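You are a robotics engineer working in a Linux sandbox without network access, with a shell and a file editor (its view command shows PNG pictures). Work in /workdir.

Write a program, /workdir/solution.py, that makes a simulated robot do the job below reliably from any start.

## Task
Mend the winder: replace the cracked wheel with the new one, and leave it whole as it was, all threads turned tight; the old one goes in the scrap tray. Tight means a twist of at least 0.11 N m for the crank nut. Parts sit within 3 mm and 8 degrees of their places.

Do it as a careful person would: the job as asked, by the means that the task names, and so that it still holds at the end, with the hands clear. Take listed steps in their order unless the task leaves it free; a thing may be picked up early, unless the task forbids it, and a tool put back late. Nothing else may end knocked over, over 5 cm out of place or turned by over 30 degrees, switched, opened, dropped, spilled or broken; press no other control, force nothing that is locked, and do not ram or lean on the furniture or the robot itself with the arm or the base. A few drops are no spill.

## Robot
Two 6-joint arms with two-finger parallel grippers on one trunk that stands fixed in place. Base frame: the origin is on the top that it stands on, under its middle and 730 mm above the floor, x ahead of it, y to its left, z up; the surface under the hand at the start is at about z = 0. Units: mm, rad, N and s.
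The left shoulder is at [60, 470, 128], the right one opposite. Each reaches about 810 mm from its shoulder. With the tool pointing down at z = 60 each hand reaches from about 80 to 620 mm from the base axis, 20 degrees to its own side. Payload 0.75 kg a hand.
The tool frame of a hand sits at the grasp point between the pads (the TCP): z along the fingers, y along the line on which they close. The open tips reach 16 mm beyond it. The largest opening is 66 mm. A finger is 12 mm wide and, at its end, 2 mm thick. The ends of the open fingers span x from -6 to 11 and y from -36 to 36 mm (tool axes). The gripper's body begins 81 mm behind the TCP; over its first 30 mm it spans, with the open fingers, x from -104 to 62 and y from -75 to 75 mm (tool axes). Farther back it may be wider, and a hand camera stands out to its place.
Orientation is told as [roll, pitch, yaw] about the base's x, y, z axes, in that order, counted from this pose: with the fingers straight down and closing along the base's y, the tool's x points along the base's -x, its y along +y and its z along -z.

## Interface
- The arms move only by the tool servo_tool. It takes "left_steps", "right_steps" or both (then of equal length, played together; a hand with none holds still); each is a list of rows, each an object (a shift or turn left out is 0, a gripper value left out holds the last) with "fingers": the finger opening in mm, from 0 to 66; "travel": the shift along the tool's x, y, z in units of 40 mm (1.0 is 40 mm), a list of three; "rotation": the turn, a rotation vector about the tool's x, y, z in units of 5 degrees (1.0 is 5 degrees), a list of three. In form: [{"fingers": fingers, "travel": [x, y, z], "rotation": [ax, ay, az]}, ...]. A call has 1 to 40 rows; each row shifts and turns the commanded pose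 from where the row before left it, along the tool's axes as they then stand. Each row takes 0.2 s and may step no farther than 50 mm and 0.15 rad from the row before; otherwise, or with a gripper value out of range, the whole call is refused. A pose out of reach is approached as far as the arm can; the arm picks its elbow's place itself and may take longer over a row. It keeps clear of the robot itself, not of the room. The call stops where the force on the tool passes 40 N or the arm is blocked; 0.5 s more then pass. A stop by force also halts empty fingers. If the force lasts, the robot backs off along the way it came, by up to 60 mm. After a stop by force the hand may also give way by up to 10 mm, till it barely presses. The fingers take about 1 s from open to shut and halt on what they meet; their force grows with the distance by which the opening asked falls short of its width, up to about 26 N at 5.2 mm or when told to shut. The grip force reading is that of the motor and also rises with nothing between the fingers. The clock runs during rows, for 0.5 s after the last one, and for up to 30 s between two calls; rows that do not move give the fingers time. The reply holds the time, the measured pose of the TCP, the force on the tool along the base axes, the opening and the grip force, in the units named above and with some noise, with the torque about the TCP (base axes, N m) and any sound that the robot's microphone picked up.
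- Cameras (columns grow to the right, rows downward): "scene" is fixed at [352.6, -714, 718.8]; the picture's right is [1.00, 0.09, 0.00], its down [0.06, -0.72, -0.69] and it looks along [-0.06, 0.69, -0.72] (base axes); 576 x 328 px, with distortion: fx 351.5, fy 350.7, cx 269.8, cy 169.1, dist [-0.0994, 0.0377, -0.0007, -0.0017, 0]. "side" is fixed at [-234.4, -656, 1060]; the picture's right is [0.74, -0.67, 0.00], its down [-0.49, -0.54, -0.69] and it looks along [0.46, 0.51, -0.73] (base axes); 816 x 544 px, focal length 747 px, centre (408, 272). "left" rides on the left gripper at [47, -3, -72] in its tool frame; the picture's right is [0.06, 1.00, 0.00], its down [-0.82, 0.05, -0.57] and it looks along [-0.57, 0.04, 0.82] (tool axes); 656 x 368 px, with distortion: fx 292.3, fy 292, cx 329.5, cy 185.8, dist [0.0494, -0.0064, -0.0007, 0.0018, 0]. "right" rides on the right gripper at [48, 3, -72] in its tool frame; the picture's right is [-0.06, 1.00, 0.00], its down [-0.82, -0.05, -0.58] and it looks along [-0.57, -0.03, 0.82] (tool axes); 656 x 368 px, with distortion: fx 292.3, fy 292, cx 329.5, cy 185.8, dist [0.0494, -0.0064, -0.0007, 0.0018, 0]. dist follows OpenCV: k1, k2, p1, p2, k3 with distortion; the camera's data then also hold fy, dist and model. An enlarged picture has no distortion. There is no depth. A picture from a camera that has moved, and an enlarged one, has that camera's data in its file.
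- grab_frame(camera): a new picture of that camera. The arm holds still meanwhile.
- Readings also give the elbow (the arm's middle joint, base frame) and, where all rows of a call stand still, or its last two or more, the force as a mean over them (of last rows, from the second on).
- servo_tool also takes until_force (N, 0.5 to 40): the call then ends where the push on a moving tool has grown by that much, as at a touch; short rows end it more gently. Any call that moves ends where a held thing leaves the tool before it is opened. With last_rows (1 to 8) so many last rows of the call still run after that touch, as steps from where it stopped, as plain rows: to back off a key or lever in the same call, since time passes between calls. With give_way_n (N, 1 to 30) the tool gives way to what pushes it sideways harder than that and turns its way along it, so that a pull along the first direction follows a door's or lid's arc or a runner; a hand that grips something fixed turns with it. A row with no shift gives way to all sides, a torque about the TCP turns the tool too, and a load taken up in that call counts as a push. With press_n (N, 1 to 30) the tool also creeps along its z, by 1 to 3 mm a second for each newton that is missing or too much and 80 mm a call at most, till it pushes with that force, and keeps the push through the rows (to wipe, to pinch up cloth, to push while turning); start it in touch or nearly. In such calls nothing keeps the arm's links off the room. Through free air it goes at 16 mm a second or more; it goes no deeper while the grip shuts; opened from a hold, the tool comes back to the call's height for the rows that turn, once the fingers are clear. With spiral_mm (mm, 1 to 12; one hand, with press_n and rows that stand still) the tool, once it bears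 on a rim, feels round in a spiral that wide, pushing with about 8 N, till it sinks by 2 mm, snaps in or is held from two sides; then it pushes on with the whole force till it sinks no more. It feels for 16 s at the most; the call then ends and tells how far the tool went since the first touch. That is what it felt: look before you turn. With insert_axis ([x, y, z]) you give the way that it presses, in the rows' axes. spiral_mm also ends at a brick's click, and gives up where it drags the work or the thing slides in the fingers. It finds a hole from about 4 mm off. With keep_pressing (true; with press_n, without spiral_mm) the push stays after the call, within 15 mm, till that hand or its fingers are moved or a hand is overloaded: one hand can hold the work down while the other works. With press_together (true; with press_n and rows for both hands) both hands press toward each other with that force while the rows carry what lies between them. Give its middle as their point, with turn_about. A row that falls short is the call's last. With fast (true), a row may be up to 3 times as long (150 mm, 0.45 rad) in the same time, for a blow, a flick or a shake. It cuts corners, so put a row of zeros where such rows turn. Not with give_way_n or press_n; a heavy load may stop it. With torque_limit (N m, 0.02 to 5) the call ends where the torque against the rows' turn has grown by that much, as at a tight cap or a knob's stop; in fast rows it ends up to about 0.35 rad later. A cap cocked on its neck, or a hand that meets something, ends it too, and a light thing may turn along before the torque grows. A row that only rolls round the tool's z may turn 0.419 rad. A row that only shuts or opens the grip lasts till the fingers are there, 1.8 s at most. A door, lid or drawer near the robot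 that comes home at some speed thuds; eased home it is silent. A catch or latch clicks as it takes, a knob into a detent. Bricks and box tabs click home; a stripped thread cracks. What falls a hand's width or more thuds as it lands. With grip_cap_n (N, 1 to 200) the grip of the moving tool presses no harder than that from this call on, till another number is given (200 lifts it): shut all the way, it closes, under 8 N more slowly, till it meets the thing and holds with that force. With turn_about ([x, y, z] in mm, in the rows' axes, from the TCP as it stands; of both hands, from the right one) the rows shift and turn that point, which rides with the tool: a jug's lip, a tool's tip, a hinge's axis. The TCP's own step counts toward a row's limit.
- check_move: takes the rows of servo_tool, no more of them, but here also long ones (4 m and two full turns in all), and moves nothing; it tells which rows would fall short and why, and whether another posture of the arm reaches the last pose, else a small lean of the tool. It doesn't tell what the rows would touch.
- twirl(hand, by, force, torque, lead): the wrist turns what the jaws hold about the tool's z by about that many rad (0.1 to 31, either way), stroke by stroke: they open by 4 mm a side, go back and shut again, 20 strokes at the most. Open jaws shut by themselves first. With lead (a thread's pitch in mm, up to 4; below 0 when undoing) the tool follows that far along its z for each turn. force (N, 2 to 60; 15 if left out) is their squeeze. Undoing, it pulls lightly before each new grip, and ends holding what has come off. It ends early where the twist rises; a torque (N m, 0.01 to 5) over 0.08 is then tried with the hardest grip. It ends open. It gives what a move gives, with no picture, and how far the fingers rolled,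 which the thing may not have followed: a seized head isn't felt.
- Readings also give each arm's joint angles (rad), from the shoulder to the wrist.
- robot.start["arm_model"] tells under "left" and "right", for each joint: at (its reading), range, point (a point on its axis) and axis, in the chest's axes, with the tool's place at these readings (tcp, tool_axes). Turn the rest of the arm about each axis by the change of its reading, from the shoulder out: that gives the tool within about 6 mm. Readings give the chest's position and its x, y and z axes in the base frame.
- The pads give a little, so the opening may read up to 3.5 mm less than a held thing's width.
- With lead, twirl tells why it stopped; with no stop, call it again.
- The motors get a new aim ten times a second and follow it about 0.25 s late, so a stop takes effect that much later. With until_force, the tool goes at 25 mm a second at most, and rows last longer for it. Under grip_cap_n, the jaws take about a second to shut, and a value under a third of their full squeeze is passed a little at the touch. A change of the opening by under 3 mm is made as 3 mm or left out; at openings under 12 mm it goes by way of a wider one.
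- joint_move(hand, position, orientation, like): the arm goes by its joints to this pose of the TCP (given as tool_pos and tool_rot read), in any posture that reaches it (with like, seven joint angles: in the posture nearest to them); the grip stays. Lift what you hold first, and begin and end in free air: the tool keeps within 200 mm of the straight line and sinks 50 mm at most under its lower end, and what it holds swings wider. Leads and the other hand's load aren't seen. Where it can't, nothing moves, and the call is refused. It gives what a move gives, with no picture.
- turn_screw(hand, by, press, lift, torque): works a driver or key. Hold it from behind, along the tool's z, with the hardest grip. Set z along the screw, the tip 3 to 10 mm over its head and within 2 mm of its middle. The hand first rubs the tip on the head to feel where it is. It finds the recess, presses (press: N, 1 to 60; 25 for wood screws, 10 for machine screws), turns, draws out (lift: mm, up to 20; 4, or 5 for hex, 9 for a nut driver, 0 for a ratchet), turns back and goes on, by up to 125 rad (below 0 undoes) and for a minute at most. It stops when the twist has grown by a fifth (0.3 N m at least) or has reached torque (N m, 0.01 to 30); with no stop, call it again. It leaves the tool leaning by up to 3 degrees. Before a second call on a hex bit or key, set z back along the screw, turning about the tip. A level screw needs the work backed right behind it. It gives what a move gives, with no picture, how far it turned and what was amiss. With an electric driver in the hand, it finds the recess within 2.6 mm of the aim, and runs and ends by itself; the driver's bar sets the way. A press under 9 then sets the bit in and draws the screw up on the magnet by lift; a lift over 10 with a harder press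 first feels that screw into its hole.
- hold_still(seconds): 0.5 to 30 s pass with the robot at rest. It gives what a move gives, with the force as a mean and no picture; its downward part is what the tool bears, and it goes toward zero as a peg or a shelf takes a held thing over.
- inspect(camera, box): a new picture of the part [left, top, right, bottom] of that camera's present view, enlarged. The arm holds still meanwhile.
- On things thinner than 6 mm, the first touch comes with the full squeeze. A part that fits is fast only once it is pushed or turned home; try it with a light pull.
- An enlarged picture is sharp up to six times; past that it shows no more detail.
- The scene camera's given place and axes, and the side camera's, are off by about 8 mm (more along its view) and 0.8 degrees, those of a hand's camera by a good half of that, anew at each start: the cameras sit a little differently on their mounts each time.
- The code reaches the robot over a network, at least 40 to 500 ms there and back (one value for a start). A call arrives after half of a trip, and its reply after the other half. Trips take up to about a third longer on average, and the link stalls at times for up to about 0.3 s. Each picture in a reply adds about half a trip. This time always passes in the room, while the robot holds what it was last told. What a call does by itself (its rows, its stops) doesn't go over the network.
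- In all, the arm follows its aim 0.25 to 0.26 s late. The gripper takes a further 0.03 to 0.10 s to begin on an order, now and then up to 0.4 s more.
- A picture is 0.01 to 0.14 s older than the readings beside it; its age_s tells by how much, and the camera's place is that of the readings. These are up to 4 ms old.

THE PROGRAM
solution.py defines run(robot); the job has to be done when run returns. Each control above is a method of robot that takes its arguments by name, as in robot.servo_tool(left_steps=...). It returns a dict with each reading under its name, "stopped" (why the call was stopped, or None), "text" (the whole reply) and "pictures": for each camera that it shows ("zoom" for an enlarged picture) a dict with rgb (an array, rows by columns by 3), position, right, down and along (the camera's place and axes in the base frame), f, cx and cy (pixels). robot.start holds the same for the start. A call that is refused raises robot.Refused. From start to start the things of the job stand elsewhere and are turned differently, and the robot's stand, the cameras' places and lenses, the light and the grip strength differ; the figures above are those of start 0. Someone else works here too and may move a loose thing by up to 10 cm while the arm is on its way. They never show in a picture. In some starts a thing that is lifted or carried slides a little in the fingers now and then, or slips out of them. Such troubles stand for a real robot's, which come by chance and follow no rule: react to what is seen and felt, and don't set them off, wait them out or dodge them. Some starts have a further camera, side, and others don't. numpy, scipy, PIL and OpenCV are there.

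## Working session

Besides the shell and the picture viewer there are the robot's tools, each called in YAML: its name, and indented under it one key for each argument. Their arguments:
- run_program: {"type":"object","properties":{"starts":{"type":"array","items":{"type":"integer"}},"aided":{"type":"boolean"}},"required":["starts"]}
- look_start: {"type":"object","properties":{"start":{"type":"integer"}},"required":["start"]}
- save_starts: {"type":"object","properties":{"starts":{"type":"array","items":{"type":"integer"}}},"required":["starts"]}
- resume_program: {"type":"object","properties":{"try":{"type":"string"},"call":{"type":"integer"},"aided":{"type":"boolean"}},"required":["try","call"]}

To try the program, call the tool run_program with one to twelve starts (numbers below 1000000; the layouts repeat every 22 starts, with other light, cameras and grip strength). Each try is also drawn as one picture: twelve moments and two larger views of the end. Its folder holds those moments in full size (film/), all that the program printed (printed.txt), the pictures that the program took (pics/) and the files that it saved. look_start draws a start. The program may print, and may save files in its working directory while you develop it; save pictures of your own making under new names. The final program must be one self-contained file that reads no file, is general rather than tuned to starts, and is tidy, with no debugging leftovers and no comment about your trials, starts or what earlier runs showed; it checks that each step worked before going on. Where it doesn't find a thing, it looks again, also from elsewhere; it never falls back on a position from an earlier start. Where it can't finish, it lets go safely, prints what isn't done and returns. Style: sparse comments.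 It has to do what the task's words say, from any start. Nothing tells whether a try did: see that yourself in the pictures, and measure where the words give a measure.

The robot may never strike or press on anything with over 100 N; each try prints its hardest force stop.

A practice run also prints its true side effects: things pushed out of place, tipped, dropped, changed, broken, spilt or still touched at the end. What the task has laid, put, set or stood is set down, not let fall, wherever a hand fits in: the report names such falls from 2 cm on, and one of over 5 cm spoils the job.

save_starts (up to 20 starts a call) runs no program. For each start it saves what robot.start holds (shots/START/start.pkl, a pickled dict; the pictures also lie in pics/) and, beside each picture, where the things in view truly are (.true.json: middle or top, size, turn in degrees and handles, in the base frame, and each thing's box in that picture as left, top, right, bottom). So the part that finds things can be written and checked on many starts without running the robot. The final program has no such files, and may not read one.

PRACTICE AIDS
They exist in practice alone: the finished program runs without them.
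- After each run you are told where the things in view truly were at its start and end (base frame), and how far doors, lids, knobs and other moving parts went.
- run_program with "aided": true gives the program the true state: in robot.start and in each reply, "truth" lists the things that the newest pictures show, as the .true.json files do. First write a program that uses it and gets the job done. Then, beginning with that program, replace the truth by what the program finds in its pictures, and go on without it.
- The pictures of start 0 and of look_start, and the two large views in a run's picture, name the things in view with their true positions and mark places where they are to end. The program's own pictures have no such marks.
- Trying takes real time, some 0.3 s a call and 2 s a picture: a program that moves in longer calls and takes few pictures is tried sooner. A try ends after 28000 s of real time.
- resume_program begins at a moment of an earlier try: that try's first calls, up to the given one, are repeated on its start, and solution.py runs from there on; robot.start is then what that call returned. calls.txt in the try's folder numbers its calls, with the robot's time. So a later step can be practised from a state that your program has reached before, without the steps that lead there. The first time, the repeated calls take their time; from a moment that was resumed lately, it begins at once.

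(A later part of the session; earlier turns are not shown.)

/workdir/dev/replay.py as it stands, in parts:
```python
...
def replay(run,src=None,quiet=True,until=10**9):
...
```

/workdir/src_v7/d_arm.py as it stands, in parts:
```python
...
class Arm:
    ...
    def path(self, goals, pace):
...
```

```bash
cd /workdir && cat src/g_job.py
```

```text
# ---------------------------------------------------------------- the job

PITCH = 1.0
STROKE = 5.0
NUT_HOLD = 20
WANTED_TWIST, LEAST_TWIST = 0.19, 0.14


class Job(Workplace):
    def __init__(self, robot):
        super().__init__(robot)
        self.nut_arm = None
        self.calibrated = []
        self.scrapped = self.tight = self.straight = False

    def steps_left(self):
        on, stripped = self.mounted, self.old_wheel not in self.mounted
        steps = [("find the winder", self.survey, bool(self.calibrated)),
                 ("get back the part that fell", self.retrieve, self.stray is None),
                 ("take the nut off", self.undo_nut, stripped or self.nut not in on),
                 ("take the crank off", self.take_off_crank, stripped or self.crank not in on),
                 ("take the cracked wheel off", self.take_old_wheel, stripped),
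                 ("put the cracked wheel in the tray", self.scrap_wheel, self.scrapped),
                 ("fit the new wheel", self.fit_wheel, self.new_wheel in on),
                 ("fit the crank", self.fit_crank, stripped and self.crank in on),
                 ("start the nut on its thread", self.start_nut, stripped and self.nut in on),
                 ("tighten the nut", self.tighten_nut, self.tight),
                 ("set the crank as it stood", self.finish_crank, self.straight)]
        return [(name, step) for name, step, done in steps if not done]

    # ------------------------------------------------------------ finding one's bearings

    def survey(self):
        scene = View(self.robot.start["pictures"]["scene"])
        views = [(scene, scene.told)]
        for arm in self.arms:
            arm.lens.hide_fingers(arm.mount, arm.gap)
            views.append((arm.lens, arm.lens.told))
        for thing, z, half in ((self.winder, 0, 250), (self.tray, BOARD_TOP, 450), (self.new_wheel, BOARD_TOP, 450)):
            _, x, y, yaw = match_patterns(views, thing.patterns, (340, 50), half, thing.yaws, 5, 1)[0]
            say('start', thing.name, _, x, y, yaw)  # dev
            self.world.put(thing, flat(x, y, z, yaw), spread(20, 0.01, 1e-4, 0.12))
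        self.dress()
        for arm in self.arms:
            self.rest(arm)
            arm.find_mount()
        for _ in range(2):
            self.nut_arm = self.better_arm()
            self.calibrate(self.nut_arm)
            self.dress()

    def better_arm(self):
        """The left one has more room to set things down, so it does the nut if it can."""
        left, right = (arm.stretch(self.over_axle(90, 0)) for arm in self.arms)
        return self.left if left < max(right, EASY_REACH + 22) else self.right

    def dress(self):
        self.world.put(self.board, self.on_winder(), spread(0, 0, 0, 0))
        self.crank.pose, self.nut.pose = self.on_winder(z=CRANK_SEAT), self.on_winder(z=NUT_SEAT)

    def calibrate(self, arm):
        """Look at the winder from two sides."""
        if arm not in self.calibrated:
            self.find_winder(arm, 2)
            arm.glide(arm.eased(self.over_axle(160, 0, x=-25)))
            self.look_at_winder(arm, 0)
            self.calibrated.append(arm)

    def mount(self, thing):
        self.mounted.append(thing)
        if thing is self.new_wheel:
            self.winder_bears("white")
            thing.pose = None

    def is_seated(self, arm, thing):
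        """Look whether the part that was just let go of sits down on the axle."""
        self.world.put(thing, thing.pose, spread(2, 4, 0.04, 0.1))
        if self.look(arm, thing, least=0.45):
            return self.off_axle(thing.pose) < 8 and thing.pose[2, 3] < thing.seat + 3 and tilt(thing.pose) < 0.1
        return False

    # ------------------------------------------------------------ the nut

    def nut_grip(self, arm, T, roll):
        """The tool on the axis of a nut at T, with the wrist at this roll."""
        return tool_pose(T[:3, 3] + [0, 0, NUT_HOLD], arm.bearing(T) + roll)

    def reach_for_nut(self, arm, roll):
        arm.fingers(34)
        self.travel(arm, arm.eased(self.over_axle(135, -QUARTER * arm.side)))
        self.look_at_winder(arm)
        height = self.nut.pose[2, 3]
        self.world.put(self.nut, self.on_winder(z=height), spread(0.5, 0.3 + 0.5 * (height > 70), 0.002, 0.002))
        arm.glide(self.over_axle(height + NUT_HOLD + 19, -QUARTER * arm.side))
        arm.roll(roll - arm.rolled())
        arm.settle(raised(self.nut_grip(arm, self.nut.pose, roll), 14), 1.5, 3)
        arm.settle(raised(self.nut_grip(arm, self.nut.pose, roll), 1.5), 1.5, 2)

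    def regrip_nut(self, arm, roll):
        arm.roll(roll - arm.rolled(), opening=32)
        self.world.loosen(self.nut, spread(1.5, 0.3, 0, 0))
        if not (self.look(arm, self.nut, reach=2.5) or self.look(arm, self.nut, reach=6)):
            self.stray = self.nut
            raise Trouble("the nut is not on the stud")
        arm.settle(self.nut_grip(arm, self.nut.pose, roll), 1.1, 2.2)
        say('grip', p6(inv(self.nut.pose) @ arm.tool()))  # dev
        arm.fingers(18)
        if abs(arm.gap - 24.5) > 3:
            raise Trouble("the fingers missed the nut")

    def turn_nut(self, arm, angle):
        rise = PITCH * angle / (2 * np.pi)
        arm.roll(angle, rise)
        self.nut.pose = raised(self.nut.pose, rise)

    def nut_is_free(self, arm):
        """Pull harder and harder, until it comes along or is felt to hold."""
        before = arm.tool()
        for pull in (2.5, 4, 5.5, 7):
            start = arm.tool()
            arm.glide(raised(start, pull), learn=False)
            say('pull', round(arm.tool()[2, 3] - start[2, 3], 1), arm.reply[arm.name + '_force'])  # dev
            if arm.tool()[2, 3] > before[2, 3] + 3:
                return True
            if arm.tool()[2, 3] < start[2, 3] + pull / 2 and arm.push() < -5:
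                break
        arm.glide(before, learn=False)
        return False

    def carry_nut(self, arm, depth):
        self.carry(arm, self.nut, pose((0, 0, depth), DOWN))
        arm.fingers(0)

    def leave_nut(self, arm, height):
        arm.held = None
        self.world.put(self.nut, self.on_winder(z=height), spread(1, 0.4, 0.002, 0.002))
        self.mount(self.nut)

    def undo_nut(self):
        arm = self.nut_arm
        self.reach_for_nut(arm, -STROKE / 2)
        for _ in range(14):
            self.regrip_nut(arm, -STROKE / 2)
            self.turn_nut(arm, STROKE)
            depth = (inv(arm.tool()) @ self.nut.pose)[2, 3]
            if self.nut.pose[2, 3] > THREAD_END - 0.35 and self.nut_is_free(arm):
                break
        else:
            raise Trouble("the nut does not come off")
        self.carry_nut(arm, depth)
        self.lift(arm)
        self.put_aside(arm)

    def start_nut(self):
        arm, nut = self.nut_arm, self.nut
        yaw = -QUARTER * arm.side
        self.pick(arm, nut, yaw, nut.holds([0]))
        self.travel(arm, arm.eased(self.over_axle(125, yaw, x=-20)))
        self.look_at_winder(arm)
        arm.glide(self.over_axle(106, yaw))
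        arm.roll(STROKE / 2 - arm.rolled())
        self.check_grip(arm, 0.002)
        if tilt(arm.grip) > 0.08 or arm.grip[2, 3] > 26:
            raise Trouble("the nut is askew in the fingers")
        arm.grip = pose(arm.grip[:3, 3], DOWN)
        for _ in range(3):
            seat = self.on_winder(z=THREAD_END)
            self.slip_on(arm, flat(*seat[:3, 3], arm.bearing(seat) + STROKE / 2), STUD_TOP - THREAD_END, 1.2)
            if np.hypot(*arm.grip[:2, 3]) > 1.5:
                self.leave_nut(arm, THREAD_END)
                self.regrip_nut(arm, STROKE / 2)
                self.carry_nut(arm, (inv(arm.tool()) @ nut.pose)[2, 3])
                arm.glide(raised(arm.tool(), -1.5), learn=False)
            arm.roll(-STROKE, -PITCH * STROKE / (2 * np.pi))
            if not self.nut_is_free(arm):
                return self.leave_nut(arm, THREAD_END - 0.8)
            arm.roll(STROKE)
            self.check_grip(arm, 0.002)
        raise Trouble("the thread does not take")

    def steady_twist(self, arm):
        readings = [arm.twist_felt()]
        for _ in range(2):
            arm.servo([{}])
            readings.append(arm.twist_felt())
        return np.mean(readings)

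    def creep_tight(self, arm, friction):
        """Turn on in small steps for the rest of the stroke; gives the greatest twist that was borne."""
        best, loaded, small_steps = 0, 0, 2
        while arm.rolled() > -STROKE / 2 and best < WANTED_TWIST and loaded < 1.2:
            step, gap = 0.07 if small_steps > 0 else 0.22, arm.gap
            self.turn_nut(arm, -step)
            twist = arm.twist_felt() - friction
            if twist > LEAST_TWIST:
                twist = self.steady_twist(arm) - friction
            best, loaded = max(best, twist), loaded + step * (best > 0.08)
            small_steps = 6 if twist > 0.06 or abs(arm.gap - gap) > 0.25 else small_steps - 1
            say('twist', round(arm.rolled(), 2), round(twist, 3), arm.gap)  # dev
        return best

    def tighten_nut(self):
        arm = self.nut_arm
        if self.active is not arm or self.off_axle(arm.tool()) > 8 or arm.tool()[2, 3] > THREAD_END + NUT_HOLD + 5:
            self.reach_for_nut(arm, STROKE / 2)
        idle, borne = [], [0]
        for _ in range(14):
            self.regrip_nut(arm, STROKE / 2)
            free_run = (self.nut.pose[2, 3] - NUT_SEAT - 0.45) / PITCH * 2 * np.pi
            if free_run > 0.5:
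                self.turn_nut(arm, -min(free_run, STROKE))
                idle.append(arm.twist_felt())
            if free_run < STROKE - 0.5:
                borne.append(self.creep_tight(arm, np.median(idle) if idle else 0.07))
                if borne[-1] > WANTED_TWIST or min(borne[-2:]) > LEAST_TWIST:
                    break
        else:
            self.stray = self.nut
            raise Trouble("the nut does not get tight")
        say('friction', np.round(idle, 2))  # dev
        arm.roll(-arm.rolled(), opening=32)
        self.world.loosen(self.nut, spread(1.5, 0.5, 0, 0))
        if not self.look(arm, self.nut, reach=3) or self.nut.pose[2, 3] > NUT_SEAT + 1.5:
            raise Trouble("the nut is not down on the crank")
        self.tight = True
        arm.glide(arm.eased(raised(arm.tool(), 50)), pace=12)

    # ------------------------------------------------------------ crank and wheels

    def lean_at_axle(self, thing):
        """The lean with which the left hand, its camera toward the spindle, works at the axle."""
        return min(np.arange(0, 0.4, 0.03), key=lambda lean: lean + max(
            self.left.stretch(self.on_winder(z=STUD_TOP + 5) @ thing.hold(QUARTER, lean)), EASY_REACH))

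    def crank_turn(self, arm):
        """How far the crank stands turned on the axle."""
        arm.fingers(66)
        self.travel(arm, arm.eased(self.over_axle(180, 0, x=-20)))
        self.look_at_winder(arm)
        seat = self.on_winder(z=CRANK_SEAT)
        self.world.put(self.crank, seat, spread(1, 1, 0.01, 3))
        view = arm.close_up(apply(seat, grid([-62, 62], [-62, 62], [0, 30])))
        places = [seat @ flat(yaw=yaw) for yaw in sorted(ALL_ROUND, key=abs)]
        if not self.world.observe(arm, view, self.crank, 6, 0.55, places):
            raise Trouble("the crank cannot be made out on the axle")
        return between(seat, self.crank.pose)[5]

    def straighten_crank(self, tolerance):
        """It turns freely with its wheel; lead it back by the handle, which has play between the fingers."""
        arm = self.left
        for _ in range(4):
            turned = self.crank_turn(self.active)
            if abs(turned) < tolerance:
                return
            if self.active is not arm:
                turned = self.crank_turn(arm)
            way = [self.on_winder(yaw=yaw) @ tool_pose((0, HANDLE, 112), -QUARTER)
                   for yaw in np.linspace(turned, -0.025 * np.sign(turned), int(abs(turned) / 0.12) + 2)]
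            arm.fingers(36)
            self.travel(arm, arm.eased(raised(way[0], 25)))
            arm.settle(arm.eased(way[0]), 2, 3)
            arm.fingers(20)
            arm.glide(*map(arm.eased, way[1:]), pace=7, learn=False)
            arm.settle(arm.eased(way[-1]), 1, 3)
            arm.fingers(36)
            arm.glide(arm.eased(raised(arm.tool(), 30)), pace=12)
        raise Trouble("the crank does not stay as it stood")

    def finish_crank(self):
        self.straighten_crank(0.07)
        self.straight = True

    def take_off_crank(self):
        arm, crank = self.left, self.crank
        self.calibrate(arm)
        self.straighten_crank(0.15)
        hold = crank.hold(QUARTER, self.lean_at_axle(crank))
        self.pick(arm, crank, QUARTER, [hold])
        self.put_aside(arm)

    def take_old_wheel(self):
        """Only the right hand reaches the tray; if need be, the left one sets the wheel down for it."""
        wheel = self.old_wheel
        if wheel in self.mounted:
            self.winder_bears(None)
            wheel.pose = self.on_winder(z=WHEEL_SEAT)
        if wheel.pose[1, 3] > 20 and min(self.awkwardness(self.right, wheel, hold) for hold in wheel.holds()) > 20:
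            self.pick(self.left, wheel, QUARTER if wheel in self.mounted else -QUARTER)
            self.park(self.left, grid(np.arange(180, 230, 4), [-20, 0, 20]), self.right)
        if wheel in self.mounted:
            self.calibrate(self.right)
        self.find_tray(self.right)
        if wheel not in self.mounted:
            self.find_part(self.right, wheel)
        self.pick(self.right, wheel, 0)

    def check_tray(self, arm, yaw):
        """Look past the held wheel from two places, until the tray is seen where it is thought to be."""
        tray = self.tray
        for _ in range(4):
            views = []
            for shift in ((0, 0), (-55, -55)):
                self.travel(arm, flat(*(tray.pose[:2, 3] + shift), TRAY_FLOOR + 50, yaw) @ inv(arm.grip))
                view = arm.picture()
                view.hide(apply(inv(arm.camera_mount()) @ arm.grip, np.c_[ring(57, 24)[0], np.full(24, 8)]))
                views.append((view, arm.camera()))
            near, far = [match_patterns(views, tray.patterns, tray.pose[:2, 3], reach, tray.yaws)[0]
                         for reach in (12, 160)]
            say('tray', np.round(near, 3), np.round(far, 3), p6(tray.pose))  # dev
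            if far[0] < 0.04:
                break
            score, x, y, turned = near if near[0] > far[0] - 0.025 else far
            tray.pose = flat(x, y, BOARD_TOP, turned)
            if score == near[0]:
                return
        raise Trouble("the tray is not where it stood")

    def scrap_wheel(self):
        arm, wheel = self.right, self.old_wheel
        if arm.held is None:
            self.take_old_wheel()
        yaw = heading(tool_pose((0, 0, 0), 0) @ arm.grip)
        for y in (-60, -240):
            spot = self.on_winder(-130, y)[:2, 3]
            if arm.tool()[1, 3] > spot[1] + 30:
                self.travel(arm, self.clear_of(arm, flat(*spot, 0, yaw) @ inv(arm.grip)))
        self.check_tray(arm, yaw)
        self.set_down(arm, flat(*self.tray.pose[:2, 3], TRAY_FLOOR, yaw))
        self.world.put(wheel, wheel.pose, spread(4, 3, 0.04, 0.1))
        if not (self.look(arm, wheel, reach=8) and wheel.pose[2, 3] < TRAY_FLOOR + 6 and tilt(wheel.pose) < 0.1):
            self.stray = wheel
            raise Trouble("the cracked wheel does not lie flat in the tray")
        self.scrapped = True

    def boss_turn(self, arm, wheel):
        view = arm.close_up(apply(wheel, grid([-16, 16], [-16, 16], [38])))
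        if self.new_wheel.pose is not None:
            self.world.observe(arm, view, self.new_wheel, 3, 0.4)
            wheel = self.new_wheel.pose
        yaw, clarity = boss_yaw(view, inv(arm.camera()) @ wheel)
        say('boss', np.degrees(yaw), clarity)  # dev
        if clarity < 1.3:
            raise Trouble("the wheel's square boss cannot be made out")
        return yaw

    def square_up(self, arm):
        """Turn the new wheel's frame to its square boss."""
        yaw = self.boss_turn(arm, self.new_wheel.pose)
        self.new_wheel.pose = self.new_wheel.pose @ flat(yaw=yaw)

    def fit_wheel(self):
        arm, wheel = self.left, self.new_wheel
        self.find_part(arm, wheel)
        lean = self.lean_at_axle(wheel)
        self.pick(arm, wheel, QUARTER / 2, [wheel.hold(k * QUARTER, lean) for k in range(4)], self.square_up)
        arm.grip = arm.grip @ flat(yaw=QUARTER * round((-QUARTER - heading(pose(R=DOWN) @ arm.grip)) / QUARTER))
        self.travel(arm, self.clear_of(arm, self.on_winder(-100, 0, STUD_TOP + 12) @ inv(arm.grip)))
        self.look_at_winder(arm, 3)
        arm.glide(self.on_winder(z=STUD_TOP + 12) @ inv(arm.grip), pace=18)
        self.check_grip(arm, 0.002)
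        self.slip_on(arm, self.on_winder(z=WHEEL_SEAT), STUD_TOP - WHEEL_SEAT, 1.2)
        self.let_go(arm)
        if not self.is_seated(arm, wheel):
            self.stray = wheel
            raise Trouble("the new wheel is not down on its seat")
        self.mount(wheel)

    def fit_crank(self):
        arm, crank = self.left, self.crank
        self.travel(arm, self.on_winder(z=WHEEL_SEAT + 50) @ self.new_wheel.hold(QUARTER, self.lean_at_axle(crank)))
        self.look_at_winder(arm, 3)
        boss = wrap(self.boss_turn(arm, self.on_winder(z=WHEEL_SEAT)) + 0.5, QUARTER) - 0.5
        self.pick(arm, crank, QUARTER, [crank.hold(QUARTER, self.lean_at_axle(crank))])
        self.travel(arm, self.on_winder(0, 25, STUD_TOP + 15) @ inv(arm.grip))
        self.look_at_winder(arm)
        self.check_grip(arm)
        seat = self.on_winder(z=CRANK_SEAT, yaw=boss)
        arm.glide(raised(seat, STUD_TOP + 8 - CRANK_SEAT) @ inv(arm.grip))
        arm.settle(raised(seat, STUD_TOP + 5 - CRANK_SEAT) @ inv(arm.grip), 2, 3)
        self.slip_on(arm, seat, BOSS_TOP - CRANK_SEAT, 0.8)
        if abs(boss) > 0.03:
            arm.glide(self.on_winder(z=CRANK_SEAT + 1) @ inv(arm.grip), learn=False)
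        self.let_go(arm)
        if not self.is_seated(arm, crank) or abs(between(self.on_winder(), crank.pose)[5]) > 0.1:
            self.stray = crank
            raise Trouble("the crank does not sit on the boss as it did")
        self.mount(crank)

    # ------------------------------------------------------------ mishaps

    def let_go_safely(self):
        """Put down what is held and bring the hand up."""
        arm = self.active
        if arm is None:
            return
        if arm.holds():
            self.bad_spots.append(arm.tool()[:2, 3])
            self.lift(arm)
            self.put_aside(arm)
        elif arm.held:
            self.stray, arm.held = arm.held, None
            fall = arm.tool() @ arm.grip
            self.stray.pose = flat(*fall[:2, 3], 0, heading(fall))
        elif arm.gap < 45:
            arm.fingers(arm.gap + 9)
        arm.glide(self.clear_of(arm, arm.tool()), pace=12)

    def check_winder(self):
        if self.active in self.calibrated and not self.stray:
            self.find_winder(self.active, 8)

    def retrieve(self):
        """Find the part that fell; move it if it is in the way, and stand it up if it has toppled."""
        arm, thing = self.active, self.stray
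        if thing in self.mounted:
            self.mounted.remove(thing)
        self.find_part(arm, thing)
        lies_free = (tilt(thing.pose) < 0.12 and thing.pose[2, 3] < BOARD_TOP + 2.5
                     and self.world.room(apply(raised(thing.pose, 24), thing.sole), thing).min() > 15)
        if thing is self.nut and not thing.toppled and self.off_axle(thing.pose) < 5:
            self.mount(thing)
        elif thing in (self.nut, self.crank) or not lies_free:
            for _ in range(5):
                spot = thing.pose[:2, 3]
                try:
                    self.pick(arm, thing, -QUARTER * arm.side)
                except Trouble:
                    self.bad_spots.append(spot)
                    raise
                self.put_aside(arm)
                if not thing.toppled:
                    break
            else:
                raise Trouble(f"the {thing.name} does not stand up")
        self.stray = None

    def attempt(self, name, step):
        say('=====', name)  # dev
        try:
            step()
        except (Trouble, self.robot.Refused) as trouble:
            print(f"Could not {name} at this go: {trouble}.")
            return False
        return True

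    def recover(self):
        if any(self.attempt("let go", self.let_go_safely) for _ in range(4)):
            self.attempt("check on the winder", self.check_winder)
        return not any(arm.held for arm in self.arms)

    def rest_both(self):
        for arm in sorted(self.arms, key=lambda arm: arm is not self.active):
            self.rest(arm)

    def work(self):
        failures = Counter()
        while self.steps_left():
            name, step = self.steps_left()[0]
            if not self.attempt(name, step):
                failures[name] += 1
                if not self.recover() or failures[name] == 8:
                    break
        for _ in range(2):
            if self.attempt("bring the hands to rest", self.rest_both):
                break
        left = [name for name, _ in self.steps_left()]
        print("Not done: " + "; ".join(left) + "." if left else "The winder is mended.")


def run(robot):
    Job(robot).work()
```

```bash
cd /workdir && ls runs/051_start227/pics | sed -n 1,60p | tr '\n' ' '; echo; sed -n 60,90p runs/051_start227/calls.txt | cut -c1-160; cat dev/replay.py; cat dev/wrap.py
```

```text
000_left.json 000_left.png 000_right.json 000_right.png 000_scene.json 000_scene.png 000_side.json 000_side.png 004_zoom.json 004_zoom.png 007_zoom.json 007_zoom.png 010_left.json 010_left.png 012_left.json 012_left.png 016_left.json 016_left.png 028_zoom.json 028_zoom.png 034_zoom.json 034_zoom.png 041_zoom.json 041_zoom.png 047_zoom.json 047_zoom.png 053_zoom.json 053_zoom.png 060_zoom.json 060_zoom.png 066_zoom.json 066_zoom.png 071_zoom.json 071_zoom.png 088_left.json 088_left.png 090_left.json 090_left.png 092_left.json 092_left.png 094_left.json 094_left.png 097_left.json 097_left.png 099_left.json 099_left.png 101_left.json 101_left.png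 104_left.json 104_left.png 106_left.json 106_left.png 108_left.json 108_left.png 110_left.json 110_left.png 114_left.json 114_left.png 116_left.json 116_left.png 
60 112.4 s servo_tool
61 113.6 s servo_tool
62 115.1 s servo_tool
63 118.2 s servo_tool
64 119.0 s joint_move
65 120.0 s servo_tool
66 122.0 s servo_tool
67 128.1 s servo_tool
68 128.2 s grab_frame
69 130.0 s servo_tool
70 130.1 s grab_frame
71 132.4 s servo_tool
72 132.5 s grab_frame
73 134.4 s servo_tool
74 134.5 s grab_frame
75 136.7 s servo_tool
76 136.8 s grab_frame
77 138.7 s servo_tool
78 138.8 s grab_frame
79 141.8 s servo_tool
80 141.9 s grab_frame
81 144.5 s servo_tool
82 144.6 s grab_frame
83 146.7 s servo_tool
84 146.8 s grab_frame
85 149.2 s servo_tool
86 149.3 s grab_frame
87 151.4 s servo_tool
88 151.5 s grab_frame
89 152.8 s servo_tool
90 155.1 s servo_tool
"""Offline replay: exec a run's own solution.py against its recorded replies; keeps (n, view, camera pose in winder frame)."""
import pickle, cv2, numpy as np, os, sys, io, contextlib
class Stop(BaseException): pass
def load(run):
    st,log=pickle.load(open(f'{run}/rec.pkl','rb'))
    for name,k,r in log:
        for p in r.get('pictures',{}).values():
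            if p['rgb'].ndim<3: p['rgb']=cv2.imdecode(p['rgb'],1)
    return st,log
def replay(run,src=None,quiet=True,until=10**9):
    st,log=load(run)
    class Fake:
        start=st; Refused=type('Refused',(Exception,),{}); i=0
        def __getattr__(s,name):
            def call(**k):
                if s.i>=len(log) or g['REC'].n>=until:
                    for a,c in g.get('CMD',[]): a.command=c
                    raise Stop('end')
                g['CMD']=[(a,a.command) for a in getattr(g.get('JOB'),'arms',[])]
                n,kk,r=log[s.i]; s.i+=1
                if n!=name: raise Stop(f'call {s.i}: {name} vs {n}')
                if 'refused' in r: raise s.Refused(r['refused'])
                return r
            return call
    g={'__name__':'sol'}
    cwd=os.getcwd(); code=open(src or f'{run}/solution.py').read()
    os.makedirs('/tmp/rp',exist_ok=True); os.chdir('/tmp/rp')
    exec(code,g)
    shots={}
    oc=g['World'].observe
    def obs(self,arm,view,thing,*a,**k):
        ok=oc(self,arm,view,thing,*a,**k)
        shots[g['REC'].n]=dict(view=view,cam=arm.camera(),tool=arm.tool(),gap=arm.gap,poses={t.name:t.pose for t in self.things})
        return ok
    g['World'].observe=obs
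    op=g['Arm'].picture
    def pic(arm,*a,**k):
        v=op(arm,*a,**k); W=g.get('WORLD')
        shots[g['REC'].n]=dict(view=v,cam=arm.camera(),tool=arm.tool(),gap=arm.gap,poses={t.name:t.pose for t in W.things} if W else {})
        return v
    g['Arm'].picture=pic
    oi=g['World'].__init__
    def init(self,*a): oi(self,*a); g['WORLD']=self
    g['World'].__init__=init
    g['pickle']=type('P',(),dict(dump=staticmethod(lambda *a:None),dumps=staticmethod(pickle.dumps),loads=staticmethod(pickle.loads),load=staticmethod(pickle.load)))
    oj=g['Job'].__init__
    def jinit(self,*a): g['JOB']=self; oj(self,*a)
    g['Job'].__init__=jinit
    try:
        with contextlib.redirect_stdout(io.StringIO()) if quiet else contextlib.nullcontext(): g['run'](Fake())
    except Stop as e:
        if str(e)!='end': print('replay:',e)
    os.chdir(cwd)
    return g,shots
def rect(g,shot,at,half,step=0.06,grid=5):
    v=shot['view']; line=np.arange(-half,half,step)
    P=np.stack([*np.meshgrid(line,-line),np.zeros((len(line),)*2)],-1)
    px=v.project(g['apply'](g['inv'](shot['cam'])@at,P))
    im=g['sample'](v.rgb,px)[...,::-1].astype(np.uint8).copy()
    for k in np.arange(-(half//grid)*grid,half,grid):
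        c=int(round((k+half)/step))
        for j in range(0,len(line),12):
            im[j:j+2,c:c+1]=(255,0,0) if k else (0,0,255); im[c:c+1,j:j+2]=(255,0,0) if k else (0,0,255)
    return im


# ---------------------------------------------------------------- development wrapper
import pickle, os, time, traceback, zlib, base64
np.set_printoptions(precision=2, suppress=True, linewidth=200)
class Rec:
    def __init__(s, robot): s.r=robot; s.start=robot.start; s.Refused=robot.Refused; s.log=[]; s.n=0; s.clock=0
    def __getattr__(s, name):
        def call(**k):
            try: r=getattr(s.r,name)(**k)
            except s.Refused as e:
                s.log.append((name,k,{'refused':str(e)})); print('   refused',name,str(e)[:300]); raise
            s.n+=1; s.clock=r.get('clock',s.clock)
            keep=dict(r)
            if 'pictures' in r: keep['pictures']={c:dict(p,rgb=cv2.imencode('.png',p['rgb'])[1].ravel()) for c,p in r['pictures'].items()}
            s.log.append((name,k,keep))
            extra=[l for l in r['text'].split('\n') if not l.startswith(('left_','right_','chest','clock','left joints','right joints','truth','taken')) and 'times; it has' not in l and l.strip()]
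            if extra or r.get('stopped'): print(f'   [{s.n}] {name} >',r.get('stopped'),' | '.join(extra)[:300])
            return r
        return call
REC=None; STATE=None
import builtins
LOG=[]
def print(*a):
    LOG.append(' '.join(map(str,a)))
    if not LOG[-1].startswith(('[','   ')): builtins.print(f'[{REC.n if REC else 0}]',*a)
def say(*a): print(f'[{REC.n} {REC.clock:.0f}s]',*a)
def p6(T):
    if T[2,2]<0: T=T@pose(R=DOWN)
    return f'{T[:3,3].round(1)} yaw {np.degrees(heading(T)):.1f} tip {np.degrees(T[:2,2]).round(1)}'
_fit=fit_edges; FITS=[]
def fit_edges(view,model,expected,cov,others=(),start=None,reach=5):
    f=_fit(view,model,expected,cov,others,start,reach)
    FITS.append((REC.n,view,model,f,others,expected)); del FITS[:-40]
    return f
def overlay(view,model,T,others,sc=1.5):
    im=cv2.resize(view.rgb[...,::-1].astype(np.uint8),None,fx=sc,fy=sc,interpolation=cv2.INTER_CUBIC)
    rows,px,n,c=visible_edges(view,model,T,others)
    if len(rows):
        off,ok=seek_edges(view,px,n,c,3)
        P=lambda x:tuple((((x+.5)*sc-.5)*16).round().astype(int).tolist())
        for u,m,o,k in zip(px,n,off,ok):
            t=m[::-1]*[2,-2]
            cv2.line(im,P(u-t),P(u+t),(0,255,0) if k and abs(o)<1.3+view.focal[0]/1500 else (255,0,255) if k else (255,100,0),2,cv2.LINE_AA,4)
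    return im
def report(tag,f):
    for n,view,model,g,others,exp in FITS[::-1]:
        if g is f:
            d=between(exp,f.pose); sd=np.sqrt(np.diag(f.cov))
            say(f'see {tag}: n {f.count} share {f.share:.2f} d {d[:3].round(1)} {np.degrees(d[3:]).round(1)} sd {sd[:3].round(1)} {np.degrees(sd[3:]).round(1)}')
            os.makedirs('ov',exist_ok=True); cv2.imwrite(f'ov/{n:03d}_{tag.replace(" ","_")}.jpg',overlay(view,model,f.pose,others)); return
def restore(robot):
    S=pickle.loads(zlib.decompress(base64.b64decode(STATE)))
    live=robot.start; robot.start=S['start']; job=Job(robot); robot.start=live
    items={x.name:x for x in job.arms+job.world.things}
    def back(v):
        if isinstance(v,tuple) and len(v)==2 and isinstance(v[0],str) and v[0]=='@': return items.get(v[1])
        if isinstance(v,dict): return {back(k):back(x) for k,x in v.items()}
        if isinstance(v,(list,tuple)): return type(v)(back(x) for x in v)
        return v
    for name,d in S['items'].items():
        if name in items: items[name].__dict__.update(back(d))
    job.__dict__.update(back(S['job']))
    for t in job.world.things:
        if isinstance(t,Part): t.lie(t.toppled)
    old=S['slots']; names=[n for n in old if n in items]
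    io=np.concatenate([np.arange(old[n].start,old[n].stop) for n in names]); inew=np.concatenate([np.arange(job.world.slot[items[n]].start,job.world.slot[items[n]].stop) for n in names])
    job.world.cov[np.ix_(inew,inew)]=S['cov'][np.ix_(io,io)]
    job.world.last_posture={a:a.q for a in job.arms}
    robot.n=S['n']
    job.winder_bears("white" if job.new_wheel in job.mounted else "yellow" if job.old_wheel in job.mounted and job.old_wheel.pose is None else None)
    return job
_run=run
def run(robot):
    global REC
    REC=Rec(robot); first=dict(REC.start); t0=time.process_time()
    try:
        if STATE: resumed(restore(REC))
        else: _run(REC)
    except Exception: print(traceback.format_exc())
    finally:
        say('cpu',round(time.process_time()-t0))
        open('log.txt','w').write('\n'.join(LOG)+'\n')
        pickle.dump((first,REC.log),open('rec.pkl','wb'))
```

```bash
cd /workdir && grep -n "" runs/051_start214/log.txt | sed -n 60,130p | cut -c1-420
```

```text
60:[75 132s]    guess 1 [327.3  65.4  42. ] yaw 139.0 tip [0. 0.] 14 0.38
61:[75 132s]    guess 1 [327.3  65.4  68. ] yaw 139.0 tip [0. 0.] 47 0.33
62:[75 132s]    guess 1 [327.3  65.4  67.9] yaw 139.0 tip [-2.7 -1.8] 45 0.34
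63:[75 132s]    guess 1 [317.3  69.2  72.3] yaw 130.0 tip [ 41.  -19.1] 37 0.35
64:[75 132s]    guess 2 [327.4  60.8  42. ] yaw 131.8 tip [0. 0.] 0 0.0
65:[75 132s]    guess 2 [327.4  60.8  68. ] yaw 131.8 tip [0. 0.] 47 0.49
66:[75 132s]    guess 2 [327.4  60.8  68.4] yaw 131.8 tip [-1.2  0.5] 47 0.49
67:[75 132s]    guess 2 [322.3  61.3  78. ] yaw 129.5 tip [45.6 -4.7] 47 0.39
68:[75 132s]    guess 2 [326.4  61.3  42. ] yaw -50.1 tip [0. 0.] 0 0.0
69:[75 132s]    guess 2 [326.4  61.3  68. ] yaw -50.1 tip [0. 0.] 50 0.53
70:[75 132s]    guess 2 [326.4  61.3  68.4] yaw -50.1 tip [-0.2 -0.5] 50 0.53
71:[75 132s]    guess 2 [320.9  61.1  76.2] yaw -49.4 tip [45.8  1.3] 47 0.39
72:[75 132s]    guess 1 [327.3  65.4  42. ] yaw -41.0 tip [0. 0.] 14 0.38
73:[75 132s]    guess 1 [327.3  65.4  68. ] yaw -41.0 tip [0. 0.] 71 0.47
74:[75 132s]    guess 1 [327.3  65.4  67.9] yaw -41.0 tip [-2.7 -1.8] 72 0.49
75:[75 132s]    guess 1 [317.3  69.2  72.3] yaw -50.0 tip [ 41.  -19.1] 55 0.46
76:[75 132s]    guess 0 [327.4  60.8  42. ] yaw -48.2 tip [0. 0.] 0 0.0
77:[75 132s]    guess 0 [327.4  60.8  68. ] yaw -48.2 tip [0. 0.] 57 0.64
78:[75 132s]    guess 0 [327.4  60.8  68.4] yaw -48.2 tip [-1.2  0.5] 71 0.82
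79:[75 132s]    guess 0 [322.3  61.3  78. ] yaw -50.5 tip [45.6 -4.7] 39 0.41
80:[75 132s] see nut: n 70 share 0.80 d [-4.8  3.5  6.7] [ 0.9 -9.6  0. ] sd [0.6 0.6 1. ] [2.1 1.7 5.8]
81:[75 132s]     nut [326.3  66.8  74.1] yaw -48.3 tip [-8.2  6.9] | tool [296.8 101.9 173.2] yaw -90.4 tip [ 0.5 -0.4]
82:[75 132s] roughness [2. 1.] [-0.27  0.18  0.94]
83:[78 142s]    guess 0 [326.3  66.8  74.1] yaw -48.3 tip [-8.2  6.9] 60 0.62
84:[78 142s]    guess 2 [326.3  66.8  74.1] yaw 131.7 tip [-8.2  6.9] 53 0.53
85:[78 142s] see nut: n 61 share 0.64 d [0.5 0.1 0.6] [ 9.3 -0.8 -0. ] sd [0.4 0.4 0.6] [1.2 0.9 5.9]
86:[78 142s]     nut [326.5  66.6  74.6] yaw -47.5 tip [-15.4   1.1] | tool [321.   73.9 144.1] yaw -63.3 tip [-8.2  6.8]
87:[78 142s] roughness [2. 6.] [-0.29  0.23  0.93]
88:[79 144s] settled in 1 [-0.1  1.  -0.4] [ 1.  2. -2.]
89:[80 146s] settled in 1 [ 0.7 -0.3  0.5] [-3.  2.  5.]
90:[80 146s] pick [ 0.61 -0.59  0.28 -0.    0.    0.01]
91:Could not get back the part that fell at this go: the fingers missed the nut.
92:[81 148s] ===== let go
93:[83 151s] ===== check on the winder
94:[83 151s] ===== get back the part that fell
95:Could not get back the part that fell at this go: the nut was not found.
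96:[106 177s] ===== let go
97:[107 178s] ===== check on the winder
98:[107 178s] ===== get back the part that fell
99:Could not get back the part that fell at this go: the nut was not found.
100:[129 202s] ===== let go
101:[130 204s] ===== check on the winder
102:[130 204s] ===== get back the part that fell
103:Could not get back the part that fell at this go: the nut was not found.
104:[152 228s] ===== let go
105:[153 230s] ===== check on the winder
106:[153 230s] ===== get back the part that fell
107:Could not get back the part that fell at this go: the nut was not found.
108:[175 254s] ===== let go
109:[176 256s] ===== check on the winder
110:[176 256s] ===== get back the part that fell
111:Could not get back the part that fell at this go: the nut was not found.
112:[198 280s] ===== let go
113:[199 282s] ===== check on the winder
114:[199 282s] ===== get back the part that fell
115:Could not get back the part that fell at this go: the nut was not found.
116:[221 306s] ===== let go
117:[222 307s] ===== check on the winder
118:[222 307s] ===== get back the part that fell
119:Could not get back the part that fell at this go: the nut was not found.
120:[244 332s] ===== let go
121:[245 333s] ===== check on the winder
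122:[245 333s] ===== bring the hands to rest
123:Not done: get back the part that fell; take the crank off; take the cracked wheel off; put the cracked wheel in the tray; fit the new wheel; fit the crank; start the nut on its thread; tighten the nut; set the crank as it stood.
124:[247 337s] cpu 35
```

```bash
cd /workdir && python3 sheet.py /tmp/s.png 2 800 runs/051_start227/pics/088_left.png runs/051_start227/pics/090_left.png runs/051_start227/pics/092_left.png runs/051_start227/pics/094_left.png runs/051_start227/pics/097_left.png runs/051_start227/pics/099_left.png; ls runs/051_start214/pics | grep png | sed -n 15,40p | tr '\n' ' '; cat sheet.py
```

```text
063_zoom.png 070_zoom.png 076_zoom.png 094_left.png 095_zoom.png 099_zoom.png 108_left.png 111_left.png 113_left.png 115_left.png 117_left.png 120_left.png 122_left.png 124_left.png 126_left.png 129_left.png 131_left.png 134_left.png 136_left.png 139_left.png 141_left.png 143_left.png 145_left.png 147_left.png 150_left.png 152_left.png import sys,cv2,numpy as np,glob,os
def sheet(files,out,cols=2,w=656):
    ims=[]
    for f in files:
        i=cv2.imread(f); s=w/i.shape[1]; i=cv2.resize(i,None,fx=s,fy=s,interpolation=cv2.INTER_AREA if s<1 else cv2.INTER_CUBIC)
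        cv2.putText(i,'/'.join(f.split('/')[-3:]).replace('/pics','')[-30:],(5,15),0,0.5,(0,255,255),1); ims.append(i)
    rows=[]
    for k in range(0,len(ims),cols):
        r=ims[k:k+cols]; h=max(i.shape[0] for i in r)
        r=[cv2.copyMakeBorder(i,0,h-i.shape[0],0,w-i.shape[1],0) for i in r]
        while len(r)<cols: r.append(np.zeros_like(r[0]))
        rows.append(np.hstack(r))
    cv2.imwrite(out,np.vstack(rows))
if __name__=='__main__':
    sheet(sys.argv[4:],sys.argv[1],int(sys.argv[2]),int(sys.argv[3]))
```

View /tmp/s.png

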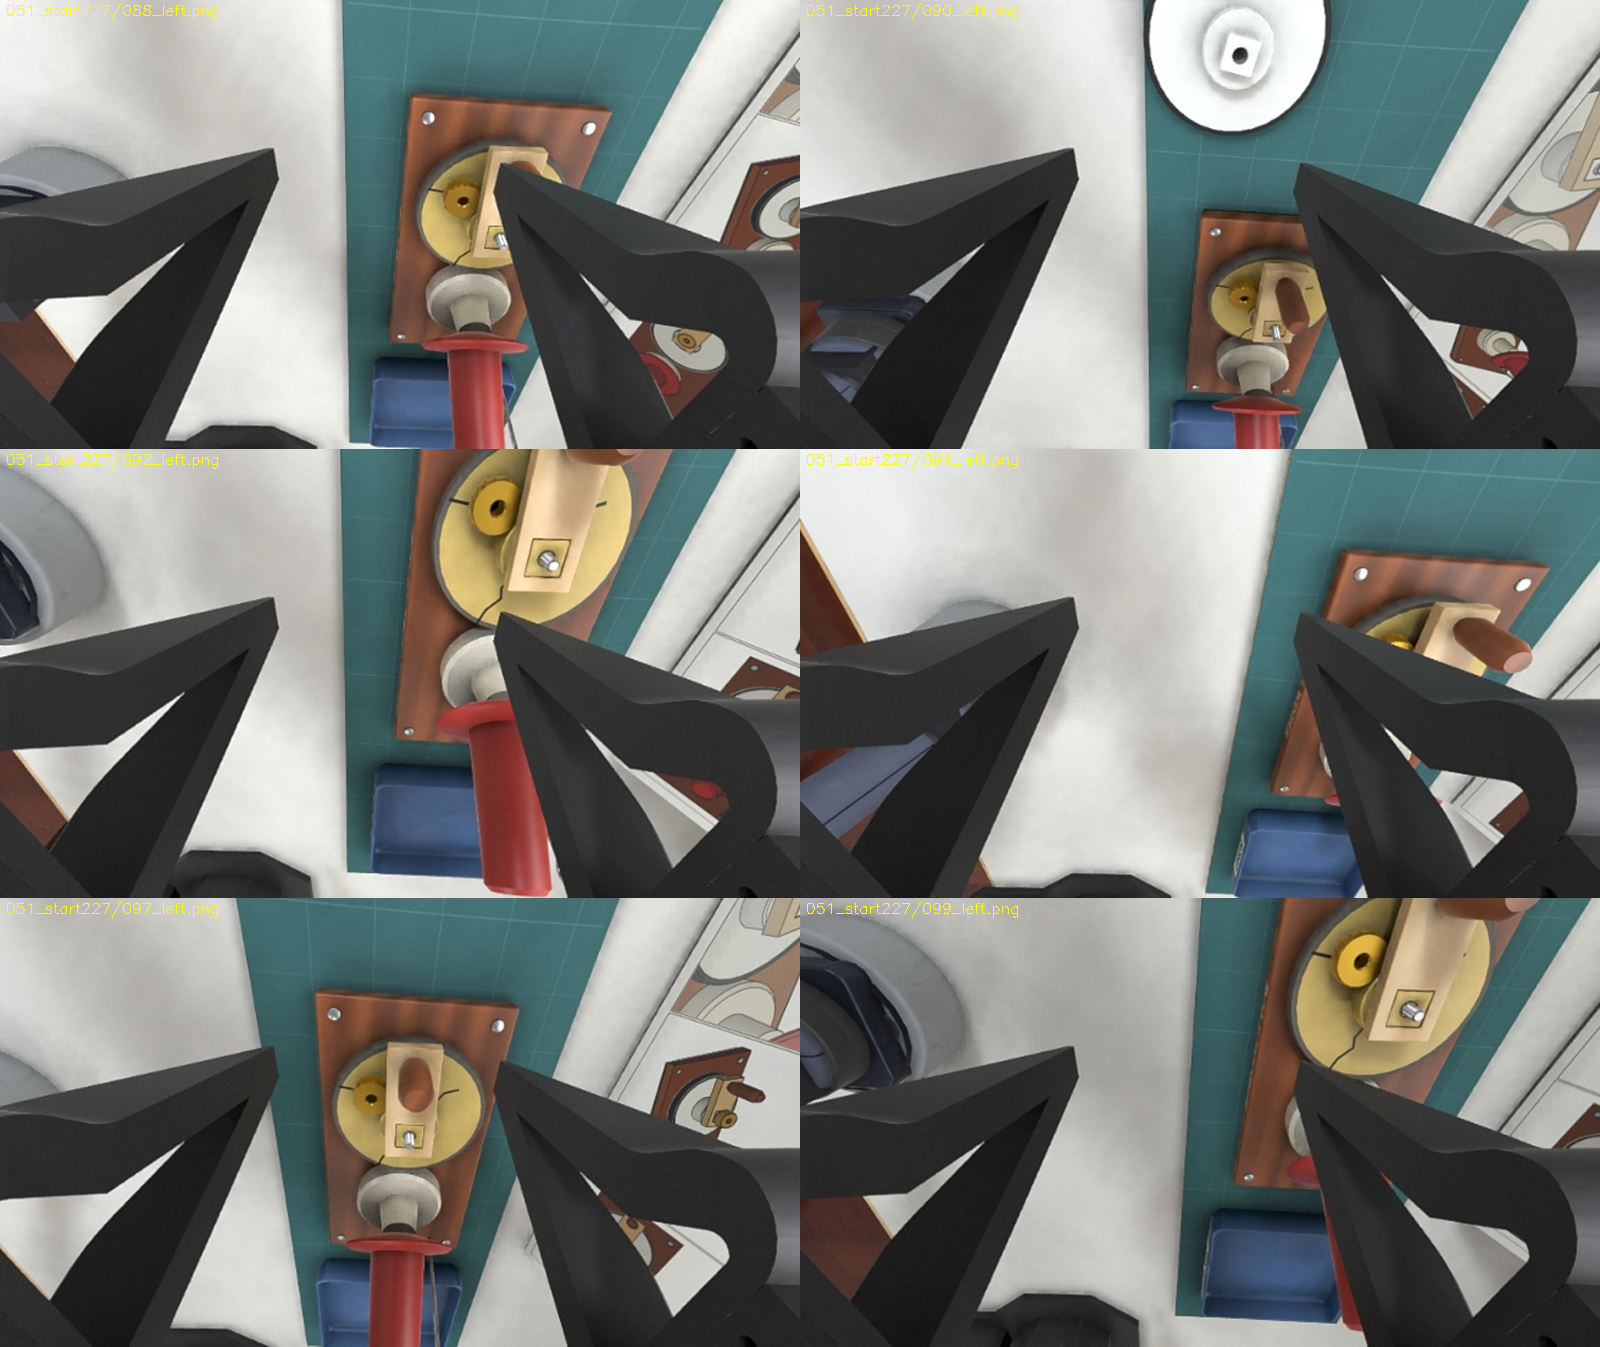

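```bash
cd /workdir && cat > dev/t60.py <<'EOF'
import sys; sys.path.insert(0,'dev')
from replay import *
run=sys.argv[1]; ns=list(map(int,sys.argv[2:]))
g,shots=replay(run,until=max(ns)+1)
pickle.dump({n:dict(cam=s['cam'],poses=s['poses'],gap=s['gap']) for n,s in shots.items()},open('/tmp/sh.pkl','wb'))
J=g['JOB']
ims=[]
for n in ns:
    s=shots[n]; v=s['view']
    t=v.tones
    im=np.clip(-t[...,1]*170,0,255).astype(np.uint8)
    im=cv2.applyColorMap(im,cv2.COLORMAP_JET)
    ims.append(np.hstack([v.rgb[...,::-1].astype(np.uint8),im]))
cv2.imwrite('/tmp/s.png',np.vstack(ims))
EOF
python3 dev/t60.py runs/051_start227 68 72 76 && cp /tmp/s.png /tmp/s1.png; sed -n 68,110p runs/051_start214/calls.txt | grep -n "grab\|insp" | head -20
```

```text
7:74 131.8 s grab_frame
8:75 133.1 s inspect
11:78 141.8 s inspect
19:86 154.7 s grab_frame
21:88 156.4 s grab_frame
23:90 158.8 s grab_frame
25:92 160.7 s grab_frame
27:94 162.8 s grab_frame
29:96 165.2 s grab_frame
31:98 167.3 s grab_frame
33:100 169.9 s grab_frame
35:102 172.0 s grab_frame
37:104 174.6 s grab_frame
39:106 176.7 s grab_frame
42:109 180.3 s grab_frame
```

View /tmp/s1.png

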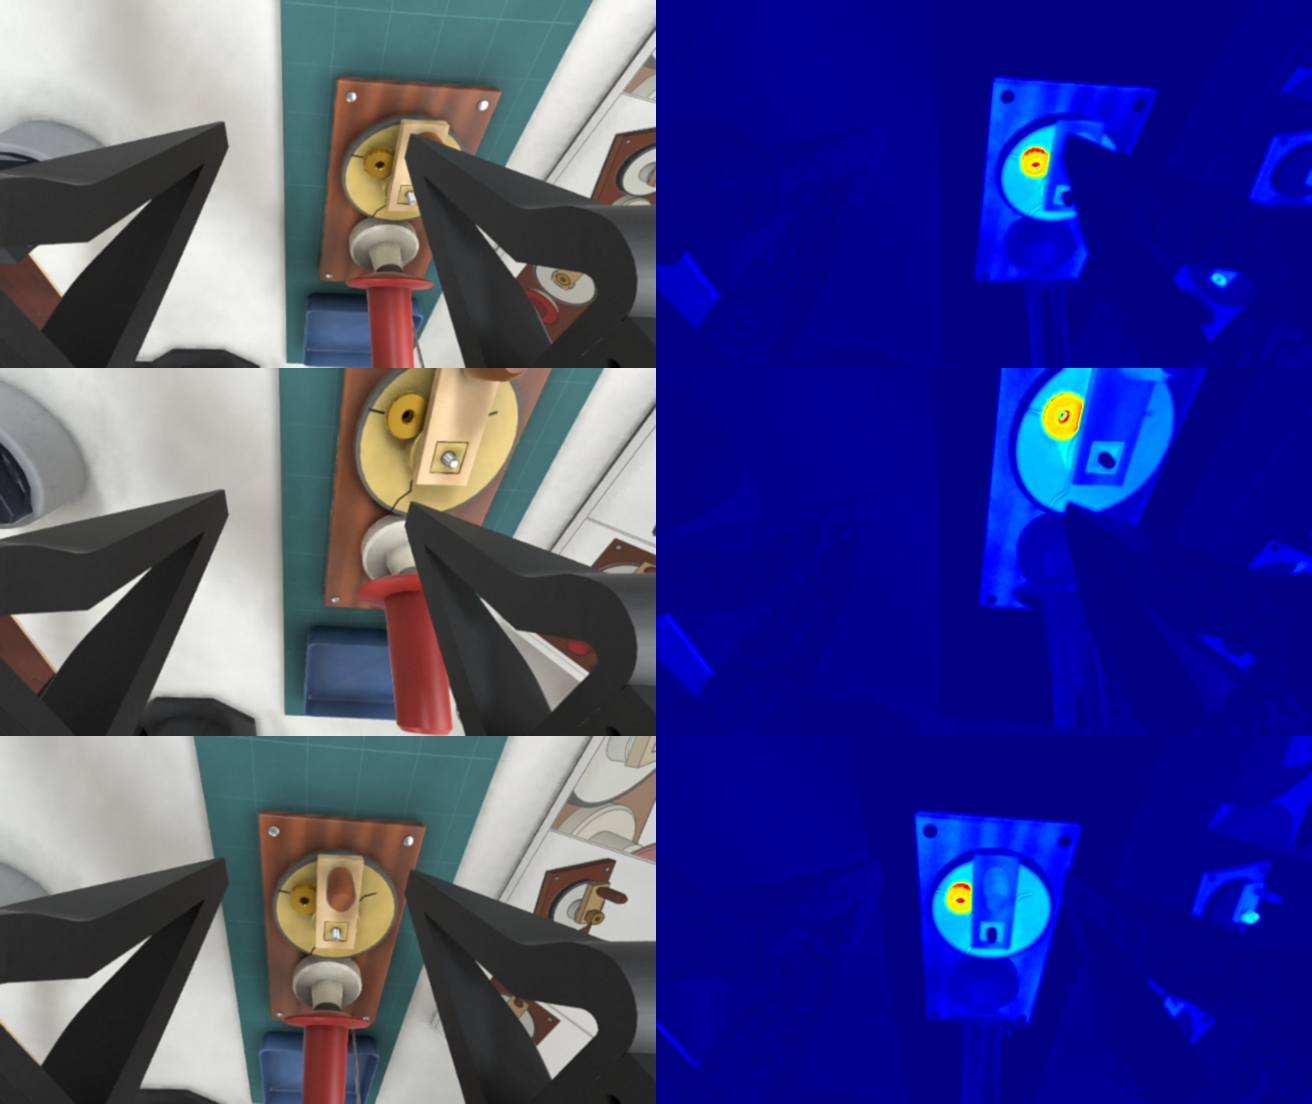

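```bash
cd /workdir && python3 sheet.py /tmp/s.png 2 700 runs/051_start214/pics/094_left.png runs/051_start214/pics/095_zoom.png runs/051_start214/pics/099_zoom.png runs/051_start214/ov/078_nut.jpg runs/051_start214/pics/108_left.png runs/051_start214/pics/113_left.png; grep -n "" runs/051_start214/log.txt | sed -n 44,59p | cut -c1-700; cat runs/051_start214/printed.txt | tail -5 | cut -c1-300
```

```text
44:[56 98s] grip [ 0.1 -0.5 21.3] yaw 157.3 tip [-0.2  0.1]
45:[60 107s] see nut: n 85 share 0.89 d [-0.1  0.1 -0.1] [-0. -0. -0.] sd [0.1 0.  0.1] [0.1 0.1 1.2]
46:[60 107s]     nut [322.9  48.3  74.4] yaw 1.5 tip [-0.  0.] | tool [322.8  48.2  95.8] yaw 155.2 tip [-0.3 -0.1]
47:[63 110s] settled in 3 [-0.5 -0.7  0.5] [ 2.  1. -1.]
48:[63 110s] grip [ 0.5  0.7 19.5] yaw 157.3 tip [-0.   0.1]
49:[66 116s] pull 3.0 [2.9, -1.8, -1.4]
50:   [69] servo_tool > stopped in row 4 (left hand): the held thing left the tool; the commanded pose is now the measured one stopped in row 4 (left hand): the held thing left the tool; the commanded pose is now the measured one
51:Could not take the nut off at this go: the nut slipped out of the fingers.
52:[69 122s] ===== let go
53:[71 124s] ===== check on the winder
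54:[71 124s] ===== get back the part that fell
55:[74 132s] sighting [(0.45, 0, '[326.4  61.3  42. ] yaw 129.9 tip [0. 0.]'), (0.45, 0, '[326.4  61.3  68. ] yaw 129.9 tip [0. 0.]'), (0.45, 0, '[326.4  61.3  68.4] yaw 129.9 tip [-0.2 -0.5]'), (0.45, 0, '[320.9  61.1  76.2] yaw 130.6 tip [45.8  1.3]'), (0.4, 1, '[327.3  65.4  42. ] yaw 139.0 tip [0. 0.]'), (0.4, 1, '[327.3  65.4  68. ] yaw 139.0 tip [0. 0.]'), (0.4, 1, '[327.3  65.4  67.9] yaw 139.0 tip [-2.7 -1.8]'), (0.4, 1, '[317.3  69.2  72.3] yaw 130.0 tip [ 41.  -19.1]'), (0.46, 2, '[327.4  60.8  42. ] yaw 131.8 tip [0. 0.]'), (0.46, 2, '[327.4  60.8  68. ] yaw 131.8 tip [0. 0.]'), (0.46, 2, '[327.4  60.8  68.4] yaw 131.8 tip [-1.2  0.5]'), (0.46, 2, '[322.3  61.3  78. ] yaw 129.5 ti
56:[75 132s]    guess 0 [326.4  61.3  42. ] yaw 129.9 tip [0. 0.] 0 0.0
57:[75 132s]    guess 0 [326.4  61.3  68. ] yaw 129.9 tip [0. 0.] 56 0.64
58:[75 132s]    guess 0 [326.4  61.3  68.4] yaw 129.9 tip [-0.2 -0.5] 55 0.62
59:[75 132s]    guess 0 [320.9  61.1  76.2] yaw 130.6 tip [45.8  1.3] 44 0.46
[175] Could not get back the part that fell at this go: the nut was not found.
[198] Could not get back the part that fell at this go: the nut was not found.
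[221] Could not get back the part that fell at this go: the nut was not found.
[244] Could not get back the part that fell at this go: the nut was not found.
[247] Not done: get back the part that fell; take the crank off; take the cracked wheel off; put the cracked wheel in the tray; fit the new wheel; fit the crank; start the nut on its thread; tighten the nut; set the crank as it stood.
```

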